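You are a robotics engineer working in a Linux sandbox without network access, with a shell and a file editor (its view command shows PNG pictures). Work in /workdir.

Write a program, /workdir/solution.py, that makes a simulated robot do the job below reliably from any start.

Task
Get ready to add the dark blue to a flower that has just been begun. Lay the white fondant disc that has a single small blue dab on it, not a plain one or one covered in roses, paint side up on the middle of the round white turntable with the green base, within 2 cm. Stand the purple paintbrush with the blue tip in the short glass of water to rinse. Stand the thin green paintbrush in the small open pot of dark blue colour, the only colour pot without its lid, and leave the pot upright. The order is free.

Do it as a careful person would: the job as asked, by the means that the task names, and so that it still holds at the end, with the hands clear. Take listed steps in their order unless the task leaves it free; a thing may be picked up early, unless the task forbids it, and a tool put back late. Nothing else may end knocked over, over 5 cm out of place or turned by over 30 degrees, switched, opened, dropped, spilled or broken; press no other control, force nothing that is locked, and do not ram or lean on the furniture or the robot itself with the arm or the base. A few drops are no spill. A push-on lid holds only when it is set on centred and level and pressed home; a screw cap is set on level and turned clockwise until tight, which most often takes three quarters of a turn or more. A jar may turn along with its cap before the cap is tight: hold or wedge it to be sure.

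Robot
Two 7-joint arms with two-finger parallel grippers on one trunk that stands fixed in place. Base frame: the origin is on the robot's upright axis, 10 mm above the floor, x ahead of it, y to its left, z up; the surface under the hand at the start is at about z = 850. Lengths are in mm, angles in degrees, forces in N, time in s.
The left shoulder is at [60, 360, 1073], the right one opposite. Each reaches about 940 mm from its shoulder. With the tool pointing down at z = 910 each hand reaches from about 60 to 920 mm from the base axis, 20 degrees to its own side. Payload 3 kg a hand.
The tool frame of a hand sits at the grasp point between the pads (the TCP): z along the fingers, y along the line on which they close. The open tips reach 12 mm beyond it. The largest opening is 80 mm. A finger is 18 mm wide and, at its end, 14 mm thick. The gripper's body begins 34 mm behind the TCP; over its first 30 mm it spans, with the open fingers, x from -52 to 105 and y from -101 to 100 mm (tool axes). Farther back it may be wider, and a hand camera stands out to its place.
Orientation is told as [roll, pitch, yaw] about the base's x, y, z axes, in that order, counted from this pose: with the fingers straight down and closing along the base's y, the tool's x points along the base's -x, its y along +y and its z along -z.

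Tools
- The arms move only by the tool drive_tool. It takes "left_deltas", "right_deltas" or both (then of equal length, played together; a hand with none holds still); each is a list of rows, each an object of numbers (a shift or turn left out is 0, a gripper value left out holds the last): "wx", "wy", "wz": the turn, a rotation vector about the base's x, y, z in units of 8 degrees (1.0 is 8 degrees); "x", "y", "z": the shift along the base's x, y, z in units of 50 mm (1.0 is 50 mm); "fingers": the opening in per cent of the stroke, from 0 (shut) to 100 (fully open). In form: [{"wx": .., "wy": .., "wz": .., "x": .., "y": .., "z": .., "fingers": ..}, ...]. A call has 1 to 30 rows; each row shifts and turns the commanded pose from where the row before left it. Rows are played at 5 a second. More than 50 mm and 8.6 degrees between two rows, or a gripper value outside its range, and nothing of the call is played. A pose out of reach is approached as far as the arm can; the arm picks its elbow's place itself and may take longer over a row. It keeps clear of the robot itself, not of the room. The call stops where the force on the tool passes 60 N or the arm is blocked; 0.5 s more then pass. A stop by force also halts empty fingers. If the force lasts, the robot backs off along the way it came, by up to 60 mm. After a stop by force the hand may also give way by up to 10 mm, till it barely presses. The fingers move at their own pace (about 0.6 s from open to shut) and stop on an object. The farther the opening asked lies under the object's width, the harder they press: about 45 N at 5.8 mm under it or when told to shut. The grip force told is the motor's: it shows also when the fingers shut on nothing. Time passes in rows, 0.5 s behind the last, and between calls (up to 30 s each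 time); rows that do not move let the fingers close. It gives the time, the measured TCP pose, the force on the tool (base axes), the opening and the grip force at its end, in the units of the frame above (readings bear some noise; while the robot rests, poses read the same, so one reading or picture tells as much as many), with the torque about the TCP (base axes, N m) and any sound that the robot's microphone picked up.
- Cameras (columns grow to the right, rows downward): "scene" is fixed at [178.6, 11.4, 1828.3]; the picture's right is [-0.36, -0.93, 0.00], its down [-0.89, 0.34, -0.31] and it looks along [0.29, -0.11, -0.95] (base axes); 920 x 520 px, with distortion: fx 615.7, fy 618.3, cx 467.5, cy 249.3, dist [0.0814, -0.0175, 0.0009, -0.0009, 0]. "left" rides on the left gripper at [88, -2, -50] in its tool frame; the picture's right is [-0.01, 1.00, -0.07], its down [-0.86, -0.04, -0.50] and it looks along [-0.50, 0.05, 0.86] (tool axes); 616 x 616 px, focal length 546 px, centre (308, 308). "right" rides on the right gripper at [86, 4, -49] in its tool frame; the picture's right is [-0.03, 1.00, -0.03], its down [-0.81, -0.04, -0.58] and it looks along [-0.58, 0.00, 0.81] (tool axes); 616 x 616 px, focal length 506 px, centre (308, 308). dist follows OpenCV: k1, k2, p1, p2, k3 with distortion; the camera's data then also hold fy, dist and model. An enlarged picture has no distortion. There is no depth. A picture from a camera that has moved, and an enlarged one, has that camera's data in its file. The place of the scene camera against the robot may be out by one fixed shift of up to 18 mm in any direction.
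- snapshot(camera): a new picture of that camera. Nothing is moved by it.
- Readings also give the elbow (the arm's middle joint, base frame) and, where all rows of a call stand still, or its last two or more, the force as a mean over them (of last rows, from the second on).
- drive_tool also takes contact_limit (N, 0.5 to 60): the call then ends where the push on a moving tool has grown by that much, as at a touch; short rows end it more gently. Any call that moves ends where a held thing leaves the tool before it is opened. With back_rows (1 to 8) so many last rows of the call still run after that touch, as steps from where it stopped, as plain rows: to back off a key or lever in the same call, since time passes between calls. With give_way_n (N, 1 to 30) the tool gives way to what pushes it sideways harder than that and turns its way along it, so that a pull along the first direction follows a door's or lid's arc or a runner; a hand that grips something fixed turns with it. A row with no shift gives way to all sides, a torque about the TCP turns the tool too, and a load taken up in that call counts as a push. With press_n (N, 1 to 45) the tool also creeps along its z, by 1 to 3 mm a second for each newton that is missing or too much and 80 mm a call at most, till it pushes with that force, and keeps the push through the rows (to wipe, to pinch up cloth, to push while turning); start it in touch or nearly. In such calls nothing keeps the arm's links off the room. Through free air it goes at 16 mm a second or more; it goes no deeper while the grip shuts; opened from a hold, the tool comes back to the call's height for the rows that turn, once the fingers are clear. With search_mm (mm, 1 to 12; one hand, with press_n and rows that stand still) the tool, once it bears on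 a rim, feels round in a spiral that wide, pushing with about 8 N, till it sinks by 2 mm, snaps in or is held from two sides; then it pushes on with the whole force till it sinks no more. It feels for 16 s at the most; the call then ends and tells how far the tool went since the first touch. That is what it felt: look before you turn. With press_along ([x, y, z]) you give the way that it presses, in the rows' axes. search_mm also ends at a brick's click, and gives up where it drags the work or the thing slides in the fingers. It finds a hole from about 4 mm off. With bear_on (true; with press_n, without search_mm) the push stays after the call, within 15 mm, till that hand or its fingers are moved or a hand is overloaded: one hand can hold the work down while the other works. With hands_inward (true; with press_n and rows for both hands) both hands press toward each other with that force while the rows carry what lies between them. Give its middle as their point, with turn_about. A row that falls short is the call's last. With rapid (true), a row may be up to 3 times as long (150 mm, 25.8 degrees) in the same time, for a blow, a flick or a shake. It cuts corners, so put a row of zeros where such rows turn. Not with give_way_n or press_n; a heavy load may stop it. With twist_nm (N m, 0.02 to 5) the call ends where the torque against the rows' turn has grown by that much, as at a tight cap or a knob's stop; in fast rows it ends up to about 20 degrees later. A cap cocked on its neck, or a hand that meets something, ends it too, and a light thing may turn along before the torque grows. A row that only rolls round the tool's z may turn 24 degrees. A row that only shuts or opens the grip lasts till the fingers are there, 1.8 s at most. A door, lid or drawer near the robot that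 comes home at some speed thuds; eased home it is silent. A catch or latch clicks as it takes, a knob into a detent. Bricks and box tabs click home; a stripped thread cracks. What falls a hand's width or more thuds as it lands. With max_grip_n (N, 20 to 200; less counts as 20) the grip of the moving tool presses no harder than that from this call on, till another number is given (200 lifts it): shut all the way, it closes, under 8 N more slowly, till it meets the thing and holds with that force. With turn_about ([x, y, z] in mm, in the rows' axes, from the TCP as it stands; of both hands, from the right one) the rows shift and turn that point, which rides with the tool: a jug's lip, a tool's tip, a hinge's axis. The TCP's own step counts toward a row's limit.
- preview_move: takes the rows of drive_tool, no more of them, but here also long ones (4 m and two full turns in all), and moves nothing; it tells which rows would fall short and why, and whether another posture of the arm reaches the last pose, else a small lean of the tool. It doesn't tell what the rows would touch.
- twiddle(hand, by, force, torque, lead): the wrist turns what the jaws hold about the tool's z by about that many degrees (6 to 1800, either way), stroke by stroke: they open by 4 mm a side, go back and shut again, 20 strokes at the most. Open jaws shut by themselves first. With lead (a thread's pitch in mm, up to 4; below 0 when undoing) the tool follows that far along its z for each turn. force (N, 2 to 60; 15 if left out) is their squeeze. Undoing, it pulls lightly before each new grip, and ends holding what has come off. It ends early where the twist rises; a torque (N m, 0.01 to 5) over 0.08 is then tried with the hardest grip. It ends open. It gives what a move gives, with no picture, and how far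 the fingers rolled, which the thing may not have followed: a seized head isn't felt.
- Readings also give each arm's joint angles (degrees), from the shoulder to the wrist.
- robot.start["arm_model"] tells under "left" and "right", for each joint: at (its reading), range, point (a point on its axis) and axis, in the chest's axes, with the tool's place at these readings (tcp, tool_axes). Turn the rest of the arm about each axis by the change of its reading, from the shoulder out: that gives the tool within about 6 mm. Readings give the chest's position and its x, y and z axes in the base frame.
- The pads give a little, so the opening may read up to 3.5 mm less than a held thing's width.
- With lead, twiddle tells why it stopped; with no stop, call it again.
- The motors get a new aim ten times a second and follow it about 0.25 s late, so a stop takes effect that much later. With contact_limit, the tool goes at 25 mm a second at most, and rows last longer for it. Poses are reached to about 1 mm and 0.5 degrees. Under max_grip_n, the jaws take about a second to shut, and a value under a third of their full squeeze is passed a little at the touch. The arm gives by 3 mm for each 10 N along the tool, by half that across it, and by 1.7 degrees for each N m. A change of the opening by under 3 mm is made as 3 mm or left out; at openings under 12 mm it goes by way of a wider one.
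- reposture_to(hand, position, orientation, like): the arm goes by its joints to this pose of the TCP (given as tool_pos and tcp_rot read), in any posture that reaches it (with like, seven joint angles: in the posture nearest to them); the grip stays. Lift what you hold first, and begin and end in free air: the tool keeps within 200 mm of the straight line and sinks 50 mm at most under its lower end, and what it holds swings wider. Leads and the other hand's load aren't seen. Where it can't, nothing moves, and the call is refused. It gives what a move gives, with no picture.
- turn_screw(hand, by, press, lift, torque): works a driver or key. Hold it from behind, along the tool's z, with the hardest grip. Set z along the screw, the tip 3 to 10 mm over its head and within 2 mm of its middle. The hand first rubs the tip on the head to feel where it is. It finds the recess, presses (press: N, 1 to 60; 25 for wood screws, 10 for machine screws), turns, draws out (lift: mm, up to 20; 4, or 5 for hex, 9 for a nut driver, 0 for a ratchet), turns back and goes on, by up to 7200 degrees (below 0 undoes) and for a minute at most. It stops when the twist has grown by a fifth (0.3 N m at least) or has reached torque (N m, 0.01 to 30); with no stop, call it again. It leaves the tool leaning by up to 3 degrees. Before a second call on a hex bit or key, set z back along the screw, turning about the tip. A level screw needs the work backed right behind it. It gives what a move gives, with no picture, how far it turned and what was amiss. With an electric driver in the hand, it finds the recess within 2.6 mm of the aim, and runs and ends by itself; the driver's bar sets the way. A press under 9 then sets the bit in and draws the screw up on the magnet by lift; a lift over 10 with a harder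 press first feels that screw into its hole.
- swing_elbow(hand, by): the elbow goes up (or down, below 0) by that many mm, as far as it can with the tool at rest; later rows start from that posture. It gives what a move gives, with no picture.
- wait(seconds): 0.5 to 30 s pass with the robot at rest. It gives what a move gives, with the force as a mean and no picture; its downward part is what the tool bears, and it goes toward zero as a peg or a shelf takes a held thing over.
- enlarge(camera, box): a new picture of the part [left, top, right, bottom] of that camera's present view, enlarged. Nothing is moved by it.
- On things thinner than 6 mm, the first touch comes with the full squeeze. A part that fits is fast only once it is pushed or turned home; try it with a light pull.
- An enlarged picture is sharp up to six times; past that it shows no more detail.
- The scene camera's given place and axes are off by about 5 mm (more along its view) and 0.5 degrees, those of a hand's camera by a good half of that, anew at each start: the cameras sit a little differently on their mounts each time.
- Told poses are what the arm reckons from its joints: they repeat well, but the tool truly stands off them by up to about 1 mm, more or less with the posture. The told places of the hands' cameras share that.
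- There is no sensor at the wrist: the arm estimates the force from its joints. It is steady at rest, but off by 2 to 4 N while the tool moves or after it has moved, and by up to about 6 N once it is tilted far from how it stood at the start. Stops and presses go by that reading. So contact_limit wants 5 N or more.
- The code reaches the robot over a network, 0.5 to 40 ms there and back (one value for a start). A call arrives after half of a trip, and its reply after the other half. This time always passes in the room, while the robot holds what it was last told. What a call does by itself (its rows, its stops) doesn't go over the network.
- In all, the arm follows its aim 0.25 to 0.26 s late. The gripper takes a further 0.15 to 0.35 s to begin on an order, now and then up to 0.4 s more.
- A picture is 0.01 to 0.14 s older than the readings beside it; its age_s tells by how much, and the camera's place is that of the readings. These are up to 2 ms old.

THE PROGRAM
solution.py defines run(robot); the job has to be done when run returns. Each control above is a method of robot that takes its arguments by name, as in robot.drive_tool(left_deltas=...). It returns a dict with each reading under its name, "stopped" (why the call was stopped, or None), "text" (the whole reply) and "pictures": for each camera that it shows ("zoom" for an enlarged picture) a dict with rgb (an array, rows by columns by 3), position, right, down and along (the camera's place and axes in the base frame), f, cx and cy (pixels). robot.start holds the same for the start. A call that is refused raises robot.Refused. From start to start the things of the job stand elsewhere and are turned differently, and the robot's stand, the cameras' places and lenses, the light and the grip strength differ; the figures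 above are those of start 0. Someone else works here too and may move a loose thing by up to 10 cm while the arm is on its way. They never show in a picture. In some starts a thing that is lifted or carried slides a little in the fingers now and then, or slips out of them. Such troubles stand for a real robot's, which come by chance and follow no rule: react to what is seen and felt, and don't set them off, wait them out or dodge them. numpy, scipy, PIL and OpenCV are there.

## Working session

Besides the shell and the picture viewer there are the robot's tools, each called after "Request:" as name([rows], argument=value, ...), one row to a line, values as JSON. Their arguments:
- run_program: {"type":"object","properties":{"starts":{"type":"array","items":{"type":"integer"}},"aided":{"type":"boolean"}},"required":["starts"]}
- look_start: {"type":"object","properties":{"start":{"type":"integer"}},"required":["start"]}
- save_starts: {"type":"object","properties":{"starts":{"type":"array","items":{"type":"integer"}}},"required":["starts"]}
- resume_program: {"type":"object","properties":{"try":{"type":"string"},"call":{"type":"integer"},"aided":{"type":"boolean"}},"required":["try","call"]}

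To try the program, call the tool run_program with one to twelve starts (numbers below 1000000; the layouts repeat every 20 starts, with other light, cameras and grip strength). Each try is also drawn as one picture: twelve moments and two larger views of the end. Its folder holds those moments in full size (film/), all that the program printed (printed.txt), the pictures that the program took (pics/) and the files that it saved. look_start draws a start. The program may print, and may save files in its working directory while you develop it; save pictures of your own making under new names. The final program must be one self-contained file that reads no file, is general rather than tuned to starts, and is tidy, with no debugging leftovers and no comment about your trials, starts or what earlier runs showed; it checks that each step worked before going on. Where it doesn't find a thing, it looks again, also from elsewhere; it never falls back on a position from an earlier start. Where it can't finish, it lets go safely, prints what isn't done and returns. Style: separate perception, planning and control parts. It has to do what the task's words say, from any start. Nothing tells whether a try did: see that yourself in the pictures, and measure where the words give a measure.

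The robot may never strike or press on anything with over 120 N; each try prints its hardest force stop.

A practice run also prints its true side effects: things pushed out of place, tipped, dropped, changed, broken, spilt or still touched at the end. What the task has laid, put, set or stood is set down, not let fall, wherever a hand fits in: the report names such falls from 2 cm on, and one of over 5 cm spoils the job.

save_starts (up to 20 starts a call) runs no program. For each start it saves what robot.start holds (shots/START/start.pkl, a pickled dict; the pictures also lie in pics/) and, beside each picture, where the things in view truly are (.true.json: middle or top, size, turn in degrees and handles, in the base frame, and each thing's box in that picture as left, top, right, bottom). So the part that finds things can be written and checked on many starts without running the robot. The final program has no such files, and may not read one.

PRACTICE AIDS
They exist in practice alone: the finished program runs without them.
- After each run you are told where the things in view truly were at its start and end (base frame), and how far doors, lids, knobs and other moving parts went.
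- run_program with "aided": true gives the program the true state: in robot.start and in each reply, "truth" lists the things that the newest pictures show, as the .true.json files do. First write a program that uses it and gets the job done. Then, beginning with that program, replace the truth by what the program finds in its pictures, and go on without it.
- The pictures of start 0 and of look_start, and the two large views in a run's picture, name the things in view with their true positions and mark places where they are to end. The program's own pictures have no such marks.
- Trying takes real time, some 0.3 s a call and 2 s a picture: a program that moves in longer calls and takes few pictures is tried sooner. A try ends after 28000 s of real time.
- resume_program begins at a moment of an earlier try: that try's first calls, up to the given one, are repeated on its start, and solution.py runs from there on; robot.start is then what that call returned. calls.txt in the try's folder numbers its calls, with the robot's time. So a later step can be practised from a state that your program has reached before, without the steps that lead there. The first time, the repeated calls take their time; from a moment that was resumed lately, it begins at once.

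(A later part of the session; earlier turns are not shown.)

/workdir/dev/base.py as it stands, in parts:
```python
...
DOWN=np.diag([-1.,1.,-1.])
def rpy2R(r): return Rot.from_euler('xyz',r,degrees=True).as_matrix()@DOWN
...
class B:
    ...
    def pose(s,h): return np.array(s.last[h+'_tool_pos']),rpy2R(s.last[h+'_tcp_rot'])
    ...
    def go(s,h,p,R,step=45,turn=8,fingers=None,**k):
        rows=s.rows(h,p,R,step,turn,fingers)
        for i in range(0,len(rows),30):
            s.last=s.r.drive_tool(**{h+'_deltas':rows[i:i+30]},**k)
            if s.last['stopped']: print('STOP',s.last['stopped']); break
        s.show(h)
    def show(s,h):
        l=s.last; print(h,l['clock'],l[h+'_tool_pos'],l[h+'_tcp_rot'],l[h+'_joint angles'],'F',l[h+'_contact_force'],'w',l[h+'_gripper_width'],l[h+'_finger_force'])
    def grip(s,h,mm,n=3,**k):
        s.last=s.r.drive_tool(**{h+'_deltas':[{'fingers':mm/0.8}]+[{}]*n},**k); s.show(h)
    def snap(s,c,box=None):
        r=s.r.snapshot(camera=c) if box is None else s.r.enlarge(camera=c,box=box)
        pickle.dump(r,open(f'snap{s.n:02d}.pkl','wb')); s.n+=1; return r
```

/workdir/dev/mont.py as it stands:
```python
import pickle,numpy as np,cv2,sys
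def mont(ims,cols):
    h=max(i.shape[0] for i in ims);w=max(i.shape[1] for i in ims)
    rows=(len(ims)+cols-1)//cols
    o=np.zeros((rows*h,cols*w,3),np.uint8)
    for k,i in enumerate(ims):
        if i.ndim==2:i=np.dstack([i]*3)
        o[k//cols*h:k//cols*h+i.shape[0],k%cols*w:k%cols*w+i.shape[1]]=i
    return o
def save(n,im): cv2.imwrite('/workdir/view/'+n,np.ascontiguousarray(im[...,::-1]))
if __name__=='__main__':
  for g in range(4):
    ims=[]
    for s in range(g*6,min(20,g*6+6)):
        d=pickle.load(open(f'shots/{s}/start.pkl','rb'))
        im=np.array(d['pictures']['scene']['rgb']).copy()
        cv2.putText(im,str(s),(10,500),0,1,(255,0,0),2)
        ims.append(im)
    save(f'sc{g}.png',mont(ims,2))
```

Request:
run_program(starts=[0], aided=true)

```text
start 0: the program ran to its end; ended at 28 s after 23 calls; force stops 0; side effects: none; picture: runs/002_start0/film.png
truly, at the start (base frame, mm): part-painted topper middle [546.0, 40.0, 853.0], turned 44.0 degrees; turntable top top [472.0, -321.0, 900.0], turned -90.0 degrees; purple paintbrush middle [664.0, -121.0, 854.0], turned -57.0 degrees; water glass middle [481.0, -58.0, 890.0], turned -179.0 degrees; green liner brush middle [474.0, 205.0, 854.0], turned -90.0 degrees; gel colour pot middle [404.0, -39.0, 868.0], turned 111.0 degrees; turntable plate middle [472.0, -321.0, 895.0], turned to -0.0 degrees (shut 0.0, open 360.0); icing turntable middle [472.0, -321.0, 869.0], turned -90.0 degrees; paint palette middle [724.0, 86.0, 858.0], turned -69.0 degrees; fondant lump middle [628.0, 318.0, 861.0]; orange wash brush middle [638.0, -424.0, 854.0], turned 179.0 degrees; cocktail stick middle [751.0, 287.0, 855.0], turned -23.0 degrees; cocktail stick middle [763.0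, 282.0, 855.0], turned -23.0 degrees; cocktail stick middle [774.0, 277.0, 855.0], turned -24.0 degrees; stick dish middle [769.0, 280.0, 855.0], turned -113.0 degrees; cocktail stick middle [787.0, 272.0, 855.0], turned -22.0 degrees
truly, at the end (base frame, mm): part-painted topper middle [546.0, 40.0, 853.0], turned 44.0 degrees; turntable top top [472.0, -321.0, 900.0], turned -90.0 degrees; purple paintbrush middle [664.0, -121.0, 854.0], turned -57.0 degrees; water glass middle [481.0, -58.0, 890.0], turned -179.0 degrees; green liner brush middle [474.0, 205.0, 854.0], turned -90.0 degrees; gel colour pot middle [404.0, -39.0, 868.0], turned 111.0 degrees; fondant lump middle [628.0, 318.0, 861.0]; paint palette middle [724.0, 86.0, 858.0], turned -69.0 degrees; cocktail stick middle [751.0, 287.0, 855.0], turned -23.0 degrees; cocktail stick middle [763.0, 282.0, 855.0], turned -23.0 degrees; stick dish middle [769.0, 280.0, 855.0], turned -113.0 degrees; cocktail stick middle [774.0, 277.0, 855.0], turned -24.0 degrees; fondant rolling pin middle [670.0, 412.0, 863.0], turned -87.0 degrees; cocktail stick middle [787.0, 272.0, 855.0], turned -22.0 degrees; plain topper middle [688.0, -77.0, 853.0], turned -143.0 degrees; fondant ring middle [589.0, 496.0, 864.0], turned -125.0 degrees
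truly, parts that move: turntable plate turns from 0 (shut) to 360 (open) degrees: -0 at the start, -0 to -0 on the way, -0 at the end
, 64.4, 21.7] F [0.2, 0.5, -1.0] w 80.0 0.0
right 5.5 [520.7, -250.4, 1200.0] [0.3, 0.1, 89.8] [18.6, -15.8, -4.5, 116.7, -1.2, 79.3, -75.4] F [0.3, -1.2, -0.7] w 80.0 0.1
right 7.4 [519.4, -149.6, 1230.4] [-0.2, -55.3, 90.3] [26.8, -18.2, -16.4, 125.4, 53.4, 69.7, -98.3] F [0.4, 0.5, 1.0] w 80.0 0.0
dict_keys(['stopped', 'text', 'taken', 'truth', 'pictures']) taken
left 9.1 [520.3, 170.6, 1099.8] [0.0, 0.1, -45.1] [19.9, -9.7, 2.4, 125.3, 0.4, 64.5, -23.0] F [0.9, 0.6, -0.3] w 80.0 0.1
left 10.8 [519.8, 169.3, 1099.7] [-0.1, 0.1, -90.2] [22.9, -9.7, -0.3, 125.3, -0.2, 64.5, -67.5] F [-0.1, 1.1, 0.2] w 80.0 0.0
{'position': array([ 514.6, -239.9, 1186.9]), 'right': array([-0.9993, -0.0064,  0.0388]), 'down': array([ 0.0389, -0.0146,  0.9992]), 'along': array([-0.0058,  0.9999,  0.015 ]), 'f': 1415.6, 'cx': 302.4, 'cy': 22.4, 'age_s': 0.076, 'rgb': (616, 616, 3)}
left 12.8 [519.8, 169.3, 1099.7] [-0.1, 0.1, -89.6] [22.8, -9.7, -0.3, 125.3, -0.2, 64.5, -67.0] F [0.2, 0.9, -0.1] w 7.0 0.0
left 15.7 [520.2, 170.9, 1099.9] [0.0, -0.3, 179.6] [28.7, -9.7, -6.0, 125.1, -1.0, 64.7, -157.2] F [0.9, 1.1, 0.0] w 7.0 0.0
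clock: 21.8
left_tool_pos: [520.2, 169.4, 1100.3]
left_tcp_rot: [0.2, -0.2, 90.2]
left_contact_force: [-0.2, 0.5, 0.9]
left_moment: [-0.22, 0.2, 0.19]
left_gripper_width: 7.0
left_finger_force: 0.1
left_joint angles: [-73.8, -65.1, 68.5, 119.9, 57.5, 94.5, 70.3]
left_elbow: [57.0, 76.1, 1233.9]
right_tool_pos: [519.3, -150.5, 1230.6]
right_tcp_rot: [-0.2, -55.2, 90.3]
right_contact_force: [1.2, 0.8, 1.9]
right_moment: [0.16, 0.09, 0.13]
right_gripper_width: 80.0
right_finger_force: 0.0
right_joint angles: [26.7, -18.2, -16.5, 125.4, 53.3, 69.8, -98.3]
right_elbow: [48.9, -392.0, 1398.0]
chest position: [-0.1, -0.1, 1073.0]
chest axes: [[1.0, 0.0, 0.0], [0.0, 1.0, 0.0], [0.0, 0.0, 1.0]]
{'position': array([ 178.6,   11.4, 1828.3]), 'right': array([-0.3607, -0.9327,  0.    ]), 'down': array([-0.8872,  0.3431, -0.3084]), 'along': array([ 0.2876, -0.1112, -0.9513]), 'f': 1606.5, 'cx': 504.7, 'cy': 128.1, 'age_s': 0.061, 'rgb': (518, 920, 3)}
[-53.8 -65.1  48.5 119.9  57.5  94.5  70.3]
left 22.6 [520.1, 169.4, 1100.4] [0.1, -0.2, 90.1] [-73.8, -65.1, 68.5, 120.0, 57.5, 94.5, 70.2] F [-0.1, 0.6, 0.9] w 7.0 0.1
left 23.3 [519.4, 170.7, 1090.1] [-0.1, 0.2, 90.0] [-73.3, -65.2, 69.2, 121.5, 58.5, 93.2, 69.7] F [0.8, 1.0, -0.6] w 7.0 0.2
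left 27.6 [520.2, 170.8, 1000.1] [-0.1, 0.2, 90.1] [-73.1, -68.5, 78.4, 128.1, 66.4, 85.5, 67.7] F [0.4, 0.8, 0.2] w 7.0 0.0
```

```bash
cd /workdir; ls runs/002_start0 runs/002_start0/pics; grep -v '^left_\|^right_' runs/002_start0/printed.txt | cut -c1-700 | head -8; cd dev; python3 -c "
from mont import *
ims=[]
for s in [0,1,2,3,4,5,6,7]:
    d=pickle.load(open(f'../runs/002_start0/snap{s:02d}.pkl','rb'))
    ims.append(np.array(list(d['pictures'].values())[0]['rgb']))
save('h.png',mont([ims[i] for i in (0,1,2,3,6,7)],3))
"
```

```text
runs/002_start0:
calls.txt
film
film.png
pics
printed.txt
snap00.pkl
snap01.pkl
snap02.pkl
snap03.pkl
snap04.pkl
snap05.pkl
snap06.pkl
snap07.pkl
snap08.pkl
solution.py

runs/002_start0/pics:
000_left.json
000_left.png
000_right.json
000_right.png
000_scene.json
000_scene.png
008_right.json
008_right.png
010_right.json
010_right.png
013_right.json
013_right.png
014_zoom.json
014_zoom.png
016_zoom.json
016_zoom.png
018_right.json
018_right.png
019_zoom.json
019_zoom.png
022_right.json
022_right.png
023_zoom.json
023_zoom.png
dict_keys(['stopped', 'text', 'clock', 'left_tool_pos', 'left_tcp_rot', 'left_contact_force', 'left_moment', 'left_gripper_width', 'left_finger_force', 'left_joint angles', 'left_elbow', 'right_tool_pos', 'right_tcp_rot', 'right_contact_force', 'right_moment', 'right_gripper_width', 'right_finger_force', 'right_joint angles', 'right_elbow', "left joints allow a turn about the tool's z of", 'chest position', 'chest axes', 'truth', 'pictures']) dict_keys([])
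clock: 1.3
left joints allow a turn about the tool's z of: [230.0, -90.0]
chest position: [-0.1, -0.1, 1073.0]
chest axes: [[1.0, 0.0, 0.0], [0.0, 1.0, 0.0], [0.0, 0.0, 1.0]]
{'stopped': None, 'text': 'left hand would fall short: row 1 (row 1: the arm is stretched; short by 349.0 mm and 0.0 degrees; no clear posture reaches the last pose from here)', 'left hand would fall short': 'row 1 (row 1: the arm is stretched; short by 349.0 mm and 0.0 degrees; no clear posture reaches the last pose from here)', 'truth': [{'name': 'part-painted topper', 'centre': [546.0, 40.0, 853.0], 'size': [68.0, 70.0, 4.0], 'yaw': 44.0, 'tilt': 0, 'foot_top_z': [850.0, 855.0]}, {'name': 'turntable top', 'top': [472.0, -321.0, 900.0], 'size': [110.0, 110.0], 'yaw': -90.0}, {'name': 'purple paintbrush', 'centre': [664.0, -121.0, 854.0], 'size': [8.0, 8.0, 150.0], 'yaw': -57.0, 'tilt': 90,
{'stopped': None, 'text': 'every row is in reach', 'every row is in reach': '', 'truth': [{'name': 'part-painted topper', 'centre': [546.0, 40.0, 853.0], 'size': [68.0, 70.0, 4.0], 'yaw': 44.0, 'tilt': 0, 'foot_top_z': [850.0, 855.0]}, {'name': 'turntable top', 'top': [472.0, -321.0, 900.0], 'size': [110.0, 110.0], 'yaw': -90.0}, {'name': 'purple paintbrush', 'centre': [664.0, -121.0, 854.0], 'size': [8.0, 8.0, 150.0], 'yaw': -57.0, 'tilt': 90, 'foot_top_z': [850.0, 859.0]}, {'name': 'water glass', 'centre': [481.0, -58.0, 890.0], 'size': [70.0, 68.0, 80.0], 'yaw': -179.0, 'tilt': 0, 'foot_top_z': [850.0, 930.0]}, {'name': 'green liner brush', 'centre': [474.0, 205.0, 854.0], 'size': [8.0, 8
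left 2.5 [519.4, 170.3, 1100.6] [0.0, -0.1, 0.0] [16.9, -9.9, 5.2, 125.5, 1.0, 64.4, 21.7] F [0.2, 0.5, -1.0] w 80.0 0.0
```

View /workdir/view/h.png

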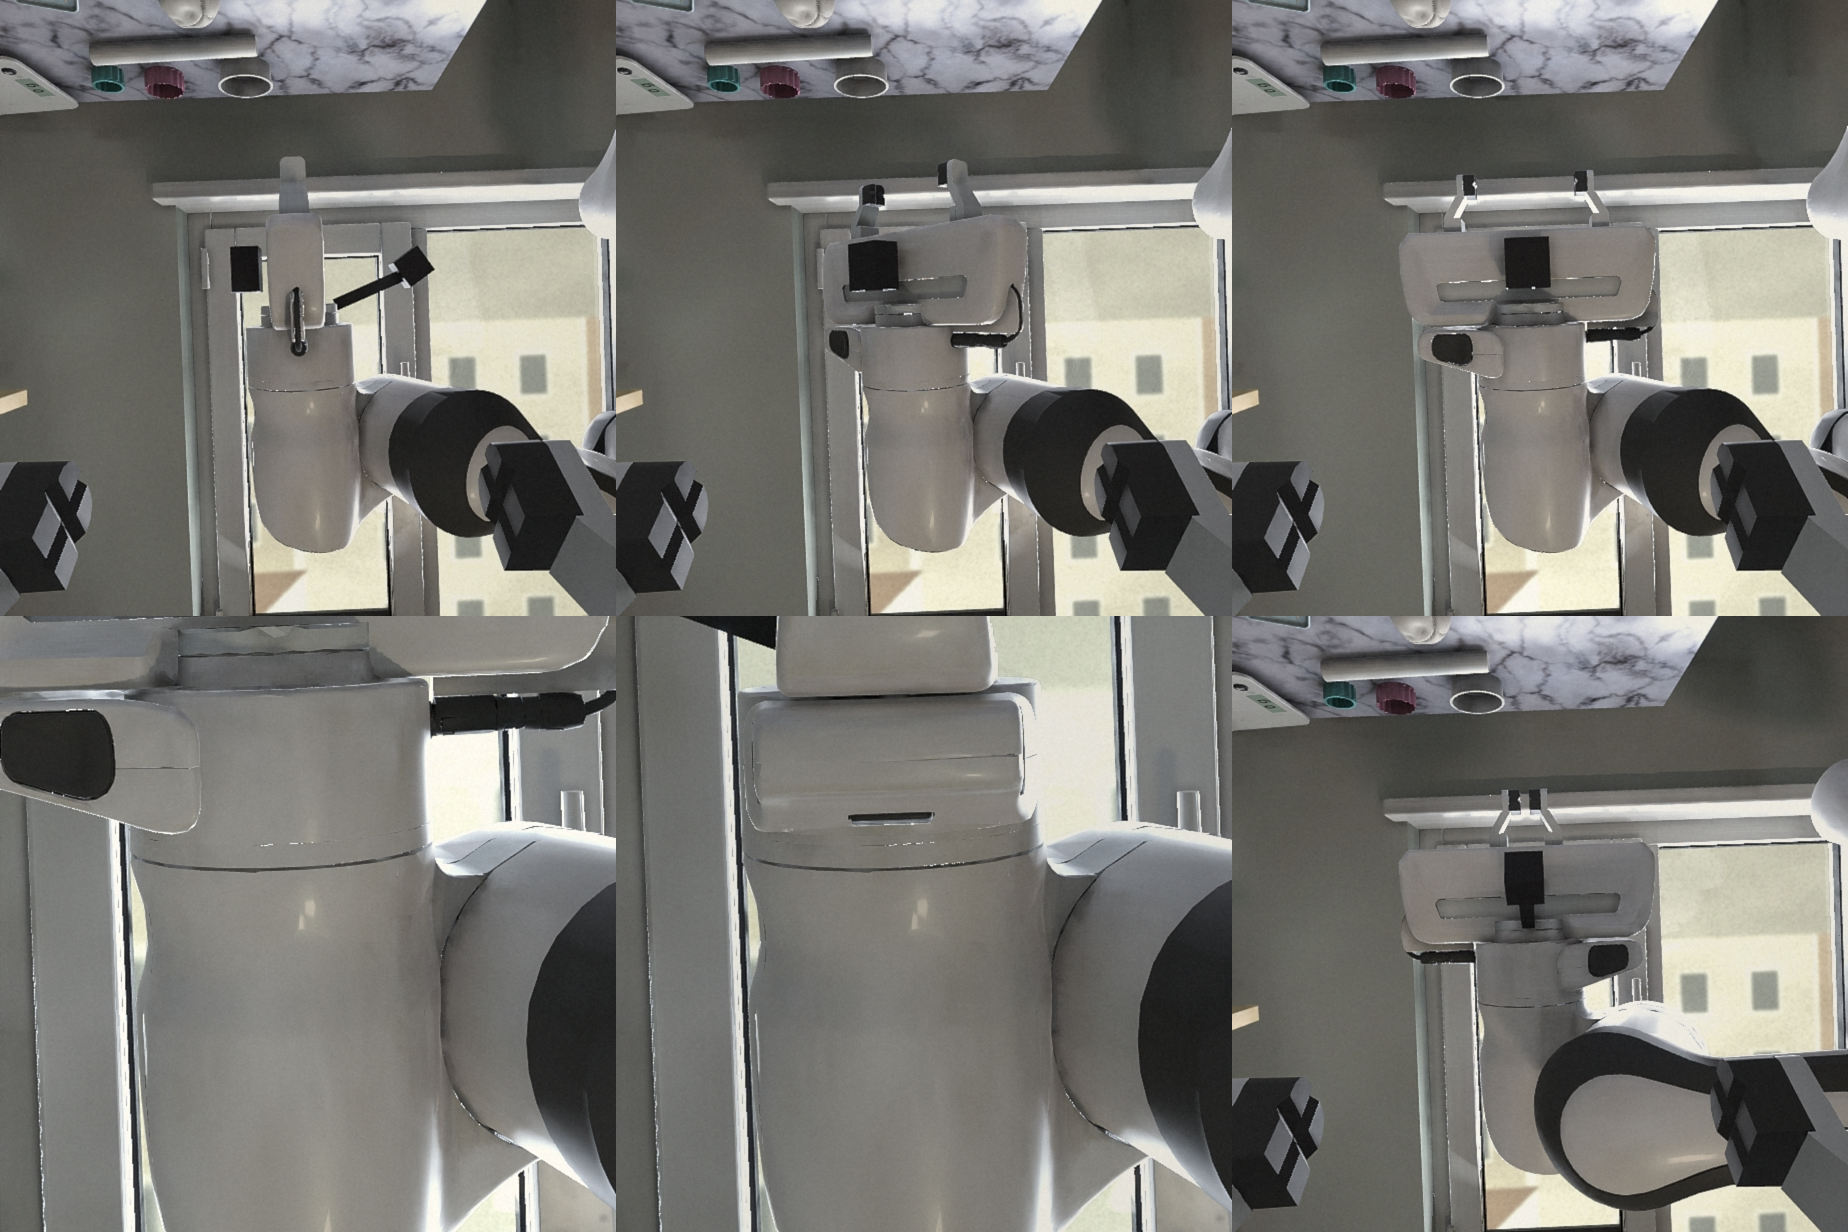

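```bash
cd /workdir; cat dev/base.py > solution.py; cat >> solution.py <<'E'
Z=np.array([0,0,1.])
def tr(r,n):
    return next((t for t in r['truth'] if t['name']==n),None)
def frame(x,z): return np.column_stack([x,np.cross(z,x),z])
def brush(b,h,name,cup,side,phi,lean,az,g,tipoff,floor,zt):
    t=tr(b.r.start,name); c=np.array(t['centre']); y=np.radians(t['yaw']); u=-np.array([np.cos(y),np.sin(y),0]); L=t['size'][2]
    tip=c+u*L/2; ph=np.radians(phi)
    z=-Z*np.cos(ph)+u*np.sin(ph); x=side*(u*np.cos(ph)+Z*np.sin(ph)); R=frame(x,z)
    p=tip-u*g; p[2]=zt+13
    b.go(h,p+150*Z,R,fingers=40); b.snap(h)
    b.go(h,p+12*Z,R); b.go(h,p-8*Z,R,step=2,contact_limit=6)
    p1,_=b.pose(h); b.go(h,p1+2*Z,R); b.grip(h,0,4)
    p1,R1=b.pose(h); tipT=R1.T@(tip-p1); uT=R1.T@u
    b.go(h,p1+180*Z,R); r=b.snap('scene'); print(tr(r,name))
    a=np.array([np.cos(np.radians(az)),np.sin(np.radians(az)),0]); l=np.radians(lean)
    u2=-(Z*np.cos(l)+a*np.sin(l)); n2=Z*np.sin(l)-a*np.cos(l)
    R2=frame(u2,n2)@frame(u,Z).T@R
    cc=np.array(tr(b.r.start,cup)['centre']); cc[2]=zt+floor
    p2=cc-a*tipoff-R2@tipT
    b.go(h,p2-u2*120,R2); b.go(h,p2-u2*20,R2,step=15);  b.snap(h)
    b.go(h,p2+u2*3,R2,step=1.5,contact_limit=5); r=b.snap('scene'); print(tr(r,name),tr(r,cup)); p3,R3=b.pose(h); print('tip',p3+R3@tipT)
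    b.grip(h,30); r=b.snap('scene'); print(tr(r,name),tr(r,cup))
    b.go(h,p3-R3[:,2]*70,R2,step=20); b.snap(h); b.go(h,p3-R3[:,2]*70+150*Z,R2); r=b.snap('scene'); print(tr(r,name),tr(r,cup))
def run(robot):
    b=B(robot); S=robot.start
    c=np.array(tr(S,'part-painted topper')['centre']); zt=tr(S,'water glass')['foot_top_z'][0]
    b.go('left',[450,400,1150],DOWN)
    h='right'; R=rpy2R([0,0,-20]); p=np.array([c[0],c[1],zt+13.])
    b.go(h,p+150*Z,R); b.snap(h); b.go(h,p+60*Z,R); b.snap(h); b.go(h,p+10*Z,R); b.snap(h)
    b.go(h,p-8*Z,R,step=2,contact_limit=6); p1,_=b.pose(h); b.go(h,p1+2*Z,R)
    b.grip(h,0,6,max_grip_n=20); b.snap(h); p1,_=b.pose(h)
    b.go(h,p1+130*Z,R,step=20); r=b.snap(h); print(tr(r,'part-painted topper'))
    t=np.array(tr(S,'turntable top')['top'])
    b.go(h,t+100*Z,R); b.go(h,t+22*Z,R); b.go(h,t+5*Z,R,step=2,contact_limit=6); p1,_=b.pose(h); b.go(h,p1+2*Z,R)
    b.grip(h,80,max_grip_n=200); b.go(h,t+150*Z,R); b.snap(h)
    brush(b,'right','purple paintbrush','water glass',1,30,25,-90,115,10,10,zt)
    b.go('right',[450,-400,1150],DOWN)
    brush(b,'left','green liner brush','gel colour pot',1,30,15,90,110,3,4,zt)
    b.go('left',[450,400,1150],DOWN)
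    b.go('right',[374,-60,1100],rpy2R([0,20,90])); b.snap('right')
E
```

```text
(no output)
```

Request:
run_program(starts=[1], aided=true)

```text
start 1: the program ran to its end; ended at 82 s after 62 calls; force stops 0; side effects: topper broken; picture: runs/003_start1/film.png
truly, at the start (base frame, mm): part-painted topper middle [529.0, 24.0, 854.0], turned 60.0 degrees; turntable top top [450.0, -329.0, 902.0], turned -91.0 degrees; purple paintbrush middle [643.0, -129.0, 856.0], turned -57.0 degrees; water glass middle [393.0, -102.0, 892.0], turned 155.0 degrees; green liner brush middle [456.0, 197.0, 856.0], turned -91.0 degrees; gel colour pot middle [374.0, 17.0, 870.0], turned 155.0 degrees; turntable plate middle [450.0, -329.0, 896.0], turned to -0.0 degrees (shut 0.0, open 360.0); orange wash brush middle [615.0, -432.0, 856.0], turned 178.0 degrees; pink dusting brush middle [621.0, -478.0, 856.0], turned 174.0 degrees; fondant lump middle [611.0, 310.0, 863.0]; paint palette middle [712.0, 80.0, 859.0], turned -120.0 degrees; cocktail stick middle [720.0, 262.0, 857.0], turned 10.0 degrees; cocktail stick middle [733.0, 264.0, 857.0], turned 11.0 degrees; stick dish middle [739.0, 266.0, 856.0], turned -80.0 degrees; cocktail stick middle [745.0, 267.0, 857.0], turned 10.0 degrees; cocktail stick middle [759.0, 269.0, 857.0], turned 12.0 degrees
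truly, at the end (base frame, mm): part-painted topper middle [450.0, -328.0, 904.0], turned 60.0 degrees; turntable top top [450.0, -329.0, 902.0], turned -90.0 degrees; purple paintbrush middle [392.0, -122.0, 922.0], turned 91.0 degrees; water glass middle [393.0, -103.0, 892.0], turned 155.0 degrees; green liner brush middle [378.0, 44.0, 916.0], turned -118.0 degrees; gel colour pot middle [374.0, 16.0, 870.0], turned 155.0 degrees; turntable plate middle [450.0, -329.0, 896.0], turned to 0.9 degrees (shut 0.0, open 360.0); fondant lump middle [611.0, 310.0, 863.0]; plain topper middle [690.0, -95.0, 854.0], turned -103.0 degrees; paint palette middle [712.0, 80.0, 859.0], turned -120.0 degrees; gold dust pan middle [735.0, -220.0, 858.0], turned -116.0 degrees
truly, parts that move: turntable plate turns from 0 (shut) to 360 (open) degrees: -0 at the start, -0 to 0.9 on the way, 0.9 at the end
ow's line, as far along as the tool got
left 57.1 [455.2, 163.4, 867.3] [-0.1, 29.7, -91.0] [25.3, 12.0, 8.8, 136.0, -32.8, 54.6, -32.1] F [-0.6, 0.5, 0.8] w 32.4 0.0
left 57.8 [455.4, 163.0, 869.5] [-0.3, 30.2, -91.1] [25.5, 11.9, 8.8, 135.7, -32.8, 55.4, -32.2] F [-0.5, 0.1, 0.0] w 32.4 0.0
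left 59.7 [455.4, 163.1, 869.5] [0.1, 30.3, -90.8] [25.6, 11.9, 8.8, 135.8, -33.1, 55.4, -31.8] F [-0.7, 0.4, 0.8] w 5.9 32.8
left 61.1 [454.8, 163.4, 1049.4] [0.0, 30.2, -90.9] [25.5, -6.8, 10.7, 129.3, -23.7, 76.9, -45.6] F [0.1, -1.0, -0.6] w 5.9 33.1
None
left 66.8 [376.1, 59.8, 1081.6] [0.0, -45.2, 89.9] [6.7, 4.8, 50.1, 114.0, -26.5, 102.7, -208.5] F [-1.2, 2.5, -1.1] w 5.9 32.8
left 68.7 [372.7, 33.4, 984.9] [0.0, -45.3, 89.8] [11.6, 18.5, 48.5, 115.3, -32.2, 96.6, -197.0] F [-1.0, -0.1, 1.4] w 5.9 33.3
left 72.4 [375.0, 29.0, 963.4] [-0.2, -44.3, 90.0] [12.2, 21.1, 47.8, 115.5, -33.5, 94.2, -195.1] F [-2.0, 0.5, 4.3] w 5.9 33.4
{'name': 'green liner brush', 'centre': [376.0, 32.0, 926.0], 'size': [8.0, 8.0, 152.0], 'yaw': -91.0, 'tilt': 164, 'foot_top_z': [852.0, 1000.0]} {'name': 'gel colour pot', 'centre': [374.0, 17.0, 870.0], 'size': [35.0, 35.0, 36.0], 'yaw': 155.0, 'tilt': 0, 'foot_top_z': [852.0, 888.0]}
tip [374.95945555  12.8302372  853.85565286]
left 74.2 [375.2, 28.6, 963.3] [-0.1, -44.3, 89.9] [12.2, 21.2, 47.8, 115.4, -33.5, 94.2, -195.2] F [-1.5, 0.8, 4.2] w 30.0 0.1
{'name': 'green liner brush', 'centre': [378.0, 44.0, 916.0], 'size': [8.0, 8.0, 152.0], 'yaw': -118.0, 'tilt': 144, 'foot_top_z': [851.0, 981.0]} {'name': 'gel colour pot', 'centre': [374.0, 16.0, 870.0], 'size': [35.0, 35.0, 36.0], 'yaw': 155.0, 'tilt': 0, 'foot_top_z': [852.0, 888.0]}
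left 75.6 [373.7, -19.3, 1013.0] [0.3, -45.2, 89.9] [18.1, 25.5, 47.9, 102.4, -33.0, 105.3, -195.0] F [-0.4, -0.3, 1.2] w 30.0 0.0
left 77.0 [374.9, -19.6, 1163.3] [0.3, -44.9, 89.8] [18.7, 18.8, 49.8, 87.9, -31.1, 122.0, -203.9] F [-1.9, -0.7, 0.0] w 30.0 0.0
{'name': 'green liner brush', 'centre': [378.0, 44.0, 916.0], 'size': [8.0, 8.0, 152.0], 'yaw': -118.0, 'tilt': 144, 'foot_top_z': [851.0, 981.0]} {'name': 'gel colour pot', 'centre': [374.0, 16.0, 870.0], 'size': [35.0, 35.0, 36.0], 'yaw': 155.0, 'tilt': 0, 'foot_top_z': [852.0, 888.0]}
left 79.2 [407.1, 159.9, 1158.1] [9.9, -26.0, 47.7] [-17.6, 98.8, 138.6, 119.8, -76.5, 163.5, -209.0] F [0.4, 0.7, -1.2] w 30.0 0.0
right 81.9 [384.4, -104.6, 1107.0] [-1.9, 17.8, 77.8] [6.3, -20.4, 33.6, 129.9, -1.9, 79.7, -40.6] F [0.3, 1.1, -0.8] w 29.7 0.0
```

```bash
cd /workdir; cut -c1-330 runs/003_start1/printed.txt | head -42
```

```text
left 1.8 [449.6, 399.9, 1149.8] [-0.3, -0.1, -0.1] [4.8, -30.7, -9.0, 136.9, -4.4, 73.5, -1.9] F [-0.4, 0.1, -1.0] w 79.9 0.1
right 5.0 [529.2, 23.7, 1015.1] [0.1, 0.1, -20.0] [17.8, 14.0, 22.9, 110.0, -6.3, 57.2, 63.6] F [1.9, 0.3, -0.6] w 79.9 0.0
right 6.9 [528.9, 24.2, 925.5] [0.0, 0.1, -20.0] [19.3, 21.4, 21.0, 114.1, -10.3, 46.3, 66.2] F [2.5, -0.4, -1.4] w 79.9 0.0
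right 7.8 [529.0, 24.1, 874.5] [0.0, 0.1, -20.0] [20.7, 26.6, 19.2, 114.7, -12.9, 40.7, 67.9] F [2.1, -0.4, 0.4] w 79.9 0.0
STOP stopped in row 9 (right hand): the force on the tool changed by as much as was asked; the commanded pose now lies on the row's line, as far along as the tool got
right 10.2 [529.2, 24.0, 863.6] [0.0, 0.1, -20.1] [21.1, 27.8, 18.7, 114.7, -13.4, 39.6, 68.2] F [1.9, 1.9, -1.0] w 79.9 0.1
right 10.9 [528.9, 24.1, 865.7] [-0.1, -0.6, -20.1] [21.6, 27.5, 18.3, 114.9, -14.1, 39.5, 68.9] F [2.2, 1.7, -1.1] w 79.9 0.1
right 13.4 [528.8, 24.1, 865.5] [-0.1, -0.6, -20.1] [21.6, 27.5, 18.3, 114.9, -14.1, 39.4, 68.9] F [2.1, 1.6, -1.1] w 57.5 18.7
right 15.4 [528.4, 23.9, 995.3] [-0.1, 0.3, -20.0] [19.1, 15.3, 21.5, 111.2, -6.5, 54.9, 63.7] F [0.5, 2.3, -1.6] w 54.3 17.8
{'name': 'part-painted topper', 'centre': [528.0, 24.0, 984.0], 'size': [68.0, 70.0, 4.0], 'yaw': 60.0, 'tilt': 1, 'foot_top_z': [981.0, 987.0]}
right 18.5 [450.4, -328.5, 1002.0] [0.0, -0.1, -19.9] [1.9, -21.9, 2.8, 152.6, 1.3, 49.2, 23.5] F [0.7, 1.2, 0.0] w 54.3 16.7
right 20.1 [450.2, -329.1, 923.4] [-0.1, -0.1, -19.8] [1.6, -11.7, 3.1, 157.0, 1.0, 34.7, 23.7] F [1.8, 1.0, -0.4] w 54.3 17.1
STOP stopped in row 7 (right hand): the force on the tool changed by as much as was asked; the commanded pose now lies on the row's line, as far along as the tool got
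right 22.1 [450.2, -328.8, 915.6] [0.0, -0.1, -19.8] [1.6, -10.4, 3.2, 157.2, 0.9, 33.1, 23.8] F [0.6, 0.3, 0.6] w 54.3 17.2
right 22.8 [450.4, -328.9, 917.5] [0.4, 0.2, -20.3] [1.7, -10.7, 2.9, 157.1, 1.7, 33.6, 23.5] F [0.9, 1.4, -2.0] w 54.3 17.0
right 24.5 [450.4, -328.9, 917.5] [0.4, 0.2, -20.3] [1.7, -10.7, 2.9, 157.1, 1.7, 33.6, 23.5] F [0.9, 1.4, -1.8] w 79.9 0.1
right 25.6 [449.4, -328.7, 1052.0] [-0.3, 0.0, -19.9] [1.7, -26.4, 2.9, 148.4, 1.2, 58.1, 23.5] F [1.5, 1.4, -1.7] w 79.9 0.0
right 27.5 [665.1, -162.4, 1015.4] [-0.3, 30.0, -57.0] [4.7, 25.3, 6.8, 92.6, 25.4, 75.9, 58.8] F [-0.4, 0.4, -1.1] w 31.6 0.1
right 28.9 [665.1, -162.9, 876.1] [0.4, 30.0, -57.1] [5.2, 35.5, 7.1, 97.7, 27.4, 61.3, 52.1] F [-0.8, -0.3, 0.4] w 31.6 0.0
STOP stopped in row 8 (right hand): the force on the tool changed by as much as was asked; the commanded pose now lies on the row's line, as far along as the tool got
right 31.0 [665.1, -163.1, 866.6] [0.3, 30.0, -57.2] [5.3, 36.4, 7.0, 97.7, 27.4, 60.5, 51.9] F [-0.8, 0.9, 1.3] w 31.6 0.0
right 31.7 [665.0, -162.8, 868.6] [-0.3, 30.1, -56.9] [5.3, 36.5, 7.0, 97.0, 27.0, 61.6, 52.1] F [-0.4, 0.8, 0.7] w 31.6 0.1
right 33.6 [664.9, -162.8, 868.6] [-0.3, 30.1, -56.9] [5.3, 36.5, 7.0, 97.1, 27.0, 61.6, 52.1] F [-0.4, 0.8, 0.9] w 5.7 32.8
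right 35.0 [664.7, -163.8, 1048.3] [-0.2, 29.9, -57.1] [4.6, 23.4, 6.7, 90.7, 25.2, 79.3, 60.3] F [-0.1, -0.2, 0.1] w 5.7 33.6
{'name': 'purple paintbrush', 'centre': [643.0, -130.0, 1035.0], 'size': [8.0, 8.0, 150.0], 'yaw': -49.0, 'tilt': 90, 'foot_top_z': [1031.0, 1039.0]}
right 37.5 [391.9, -180.4, 1080.4] [0.1, -35.0, -90.0] [-20.4, -31.6, 55.6, 136.4, -5.3, 79.9, 118.6] F [0.5, 1.0, -1.7] w 5.7 33.2
right 39.4 [393.0, -137.2, 990.1] [0.1, -35.0, -90.0] [-40.7, -38.0, 81.4, 137.0, 8.6, 70.9, 117.1] F [2.1, 0.1, -2.3] w 5.7 32.7
right 43.1 [392.5, -127.3, 970.3] [-0.5, -35.0, -89.7] [-46.1, -55.6, 86.2, 135.3, 25.6, 74.5, 104.5] F [2.1, 1.2, -1.6] w 5.7 32.5
None None
tip [392.30897007 -90.19483727 860.43563173]
right 44.9 [392.5, -127.3, 970.3] [-0.5, -35.0, -89.7] [-46.1, -55.6, 86.1, 135.3, 25.6, 74.5, 104.5] F [2.0, 1.2, -2.4] w 29.7 0.0
None None
right 46.2 [393.5, -86.7, 1027.7] [0.2, -34.8, -90.0] [-46.5, -59.1, 81.6, 126.0, 25.4, 84.9, 103.4] F [1.6, 1.0, -2.2] w 29.7 0.1
right 47.7 [392.9, -87.9, 1177.6] [-0.1, -35.3, -89.8] [-46.7, -54.3, 69.2, 111.6, 14.8, 100.4, 99.5] F [0.8, 1.1, -1.9] w 29.7 0.1
None None
right 50.6 [450.4, -399.6, 1149.4] [0.2, -0.1, 0.0] [-19.5, -30.8, 11.4, 136.7, 6.3, 73.6, -11.5] F [1.5, 2.0, 0.2] w 29.7 0.1
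left 53.6 [455.7, 162.3, 1015.3] [0.2, 30.1, -91.2] [26.3, -4.3, 9.7, 131.7, -25.0, 72.3, -43.5] F [-2.3, 0.6, -0.3] w 32.4 0.1
left 54.9 [454.3, 162.9, 877.0] [-0.1, 29.8, -91.0] [25.4, 10.7, 9.0, 136.1, -32.1, 55.7, -32.8] F [-1.1, -0.1, 0.3] w 32.4 0.0
STOP stopped in row 8 (left hand): the force on the tool changed by as much as was asked; the commanded pose now lies on the row's line, as far along as the tool got
left 57.1 [455.2, 163.4, 867.3] [-0.1, 29.7, -91.0] [25.3, 12.0, 8.8, 136.0, -32.8, 54.6, -32.1] F [-0.6, 0.5, 0.8] w 32.4 0.0
left 57.8 [455.4, 163.0, 869.5] [-0.3, 30.2, -91.1] [25.5, 11.9, 8.8, 135.7, -32.8, 55.4, -32.2] F [-0.5, 0.1, 0.0] w 32.4 0.0
left 59.7 [455.4, 163.1, 869.5] [0.1, 30.3, -90.8] [25.6, 11.9, 8.8, 135.8, -33.1, 55.4, -31.8] F [-0.7, 0.4, 0.8] w 5.9 32.8
```

View /workdir/runs/003_start1/film.png

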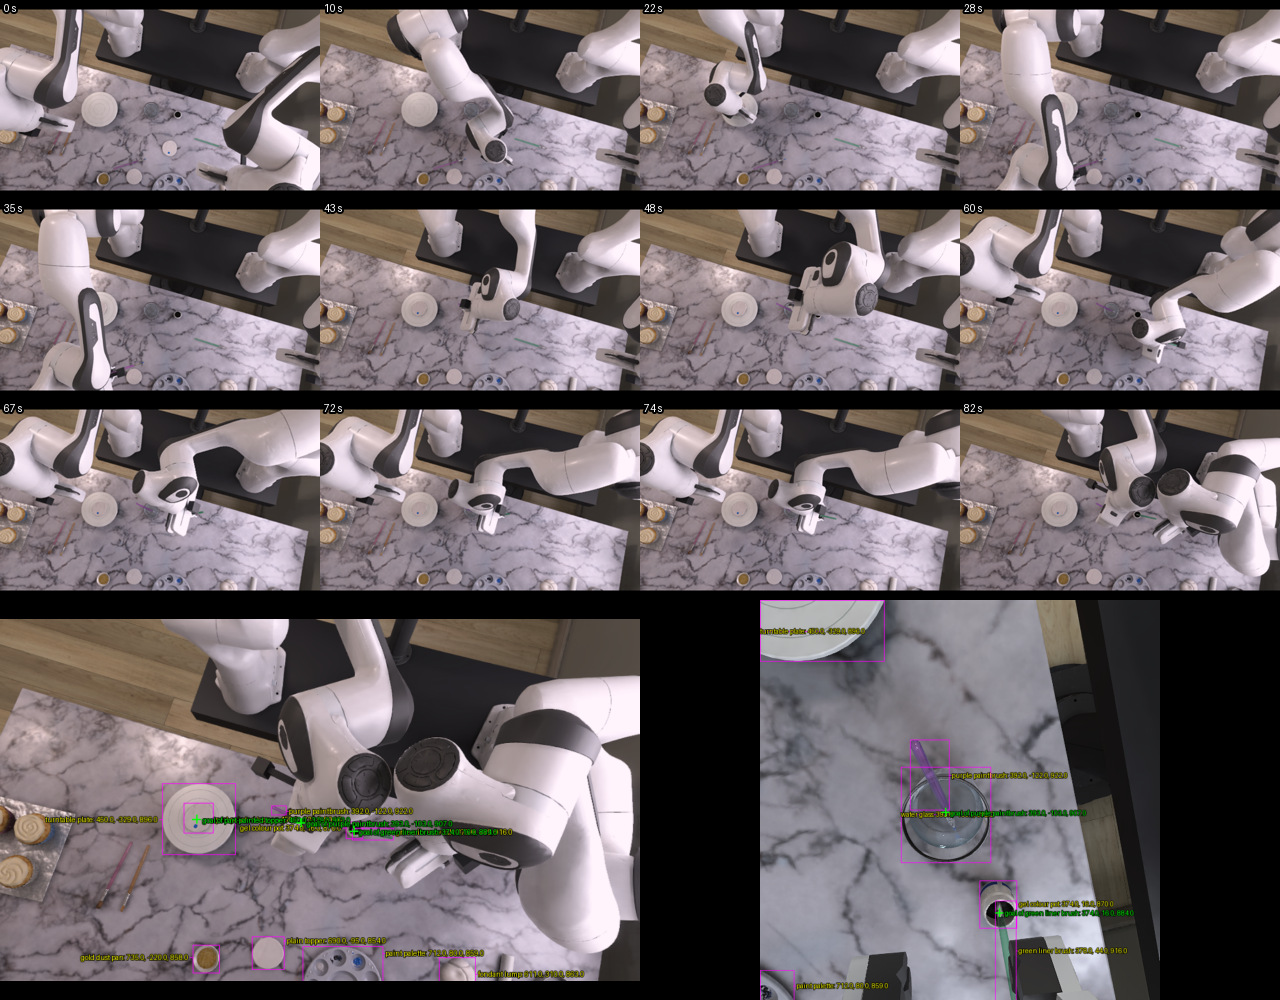

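```bash
cd /workdir; cat dev/base.py > solution.py; cat >> solution.py <<'E'
Z=np.array([0,0,1.])
def tr(r,n):
    return next((t for t in r['truth'] if t['name']==n),None)
def run(robot):
    b=B(robot); S=robot.start
    c=np.array(tr(S,'part-painted topper')['centre']); zt=tr(S,'water glass')['foot_top_z'][0]
    seq={529:[73.5,70.5,67.5],540:[72.5,69.5,66.5],558:[71.5,68.5,65.5],582:[73,70,67,64]}[int(c[0])]
    b.go('left',[450,400,1150],DOWN)
    h='right'; R=rpy2R([0,0,-20 if c[0]!=582 else 90]); p=np.array([c[0],c[1],zt+13.])
    if c[0]==582: R=rpy2R([0,0,-60])
    if c[0]==558: R=rpy2R([0,0,10])
    b.go(h,p+150*Z,R); b.snap(h); b.go(h,p+60*Z,R); b.snap(h); b.go(h,p+10*Z,R)
    b.go(h,p-8*Z,R,step=2,contact_limit=6); p1,_=b.pose(h); b.go(h,p1+0.7*Z,R)
    for w in seq: b.grip(h,w,4)
    b.snap(h); p1,_=b.pose(h)
    b.go(h,p1+15*Z,R,step=5); r=b.snap(h); print(tr(r,'part-painted topper'))
    for i in range(3): b.last=robot.wait(seconds=5); b.show(h)
    r=b.snap(h); print(tr(r,'part-painted topper'))
    b.go(h,p1,R,step=5); b.grip(h,80); b.go(h,p1+60*Z,R);r=b.snap(h); print(tr(r,'part-painted topper'))
E
```

```text
(no output)
```

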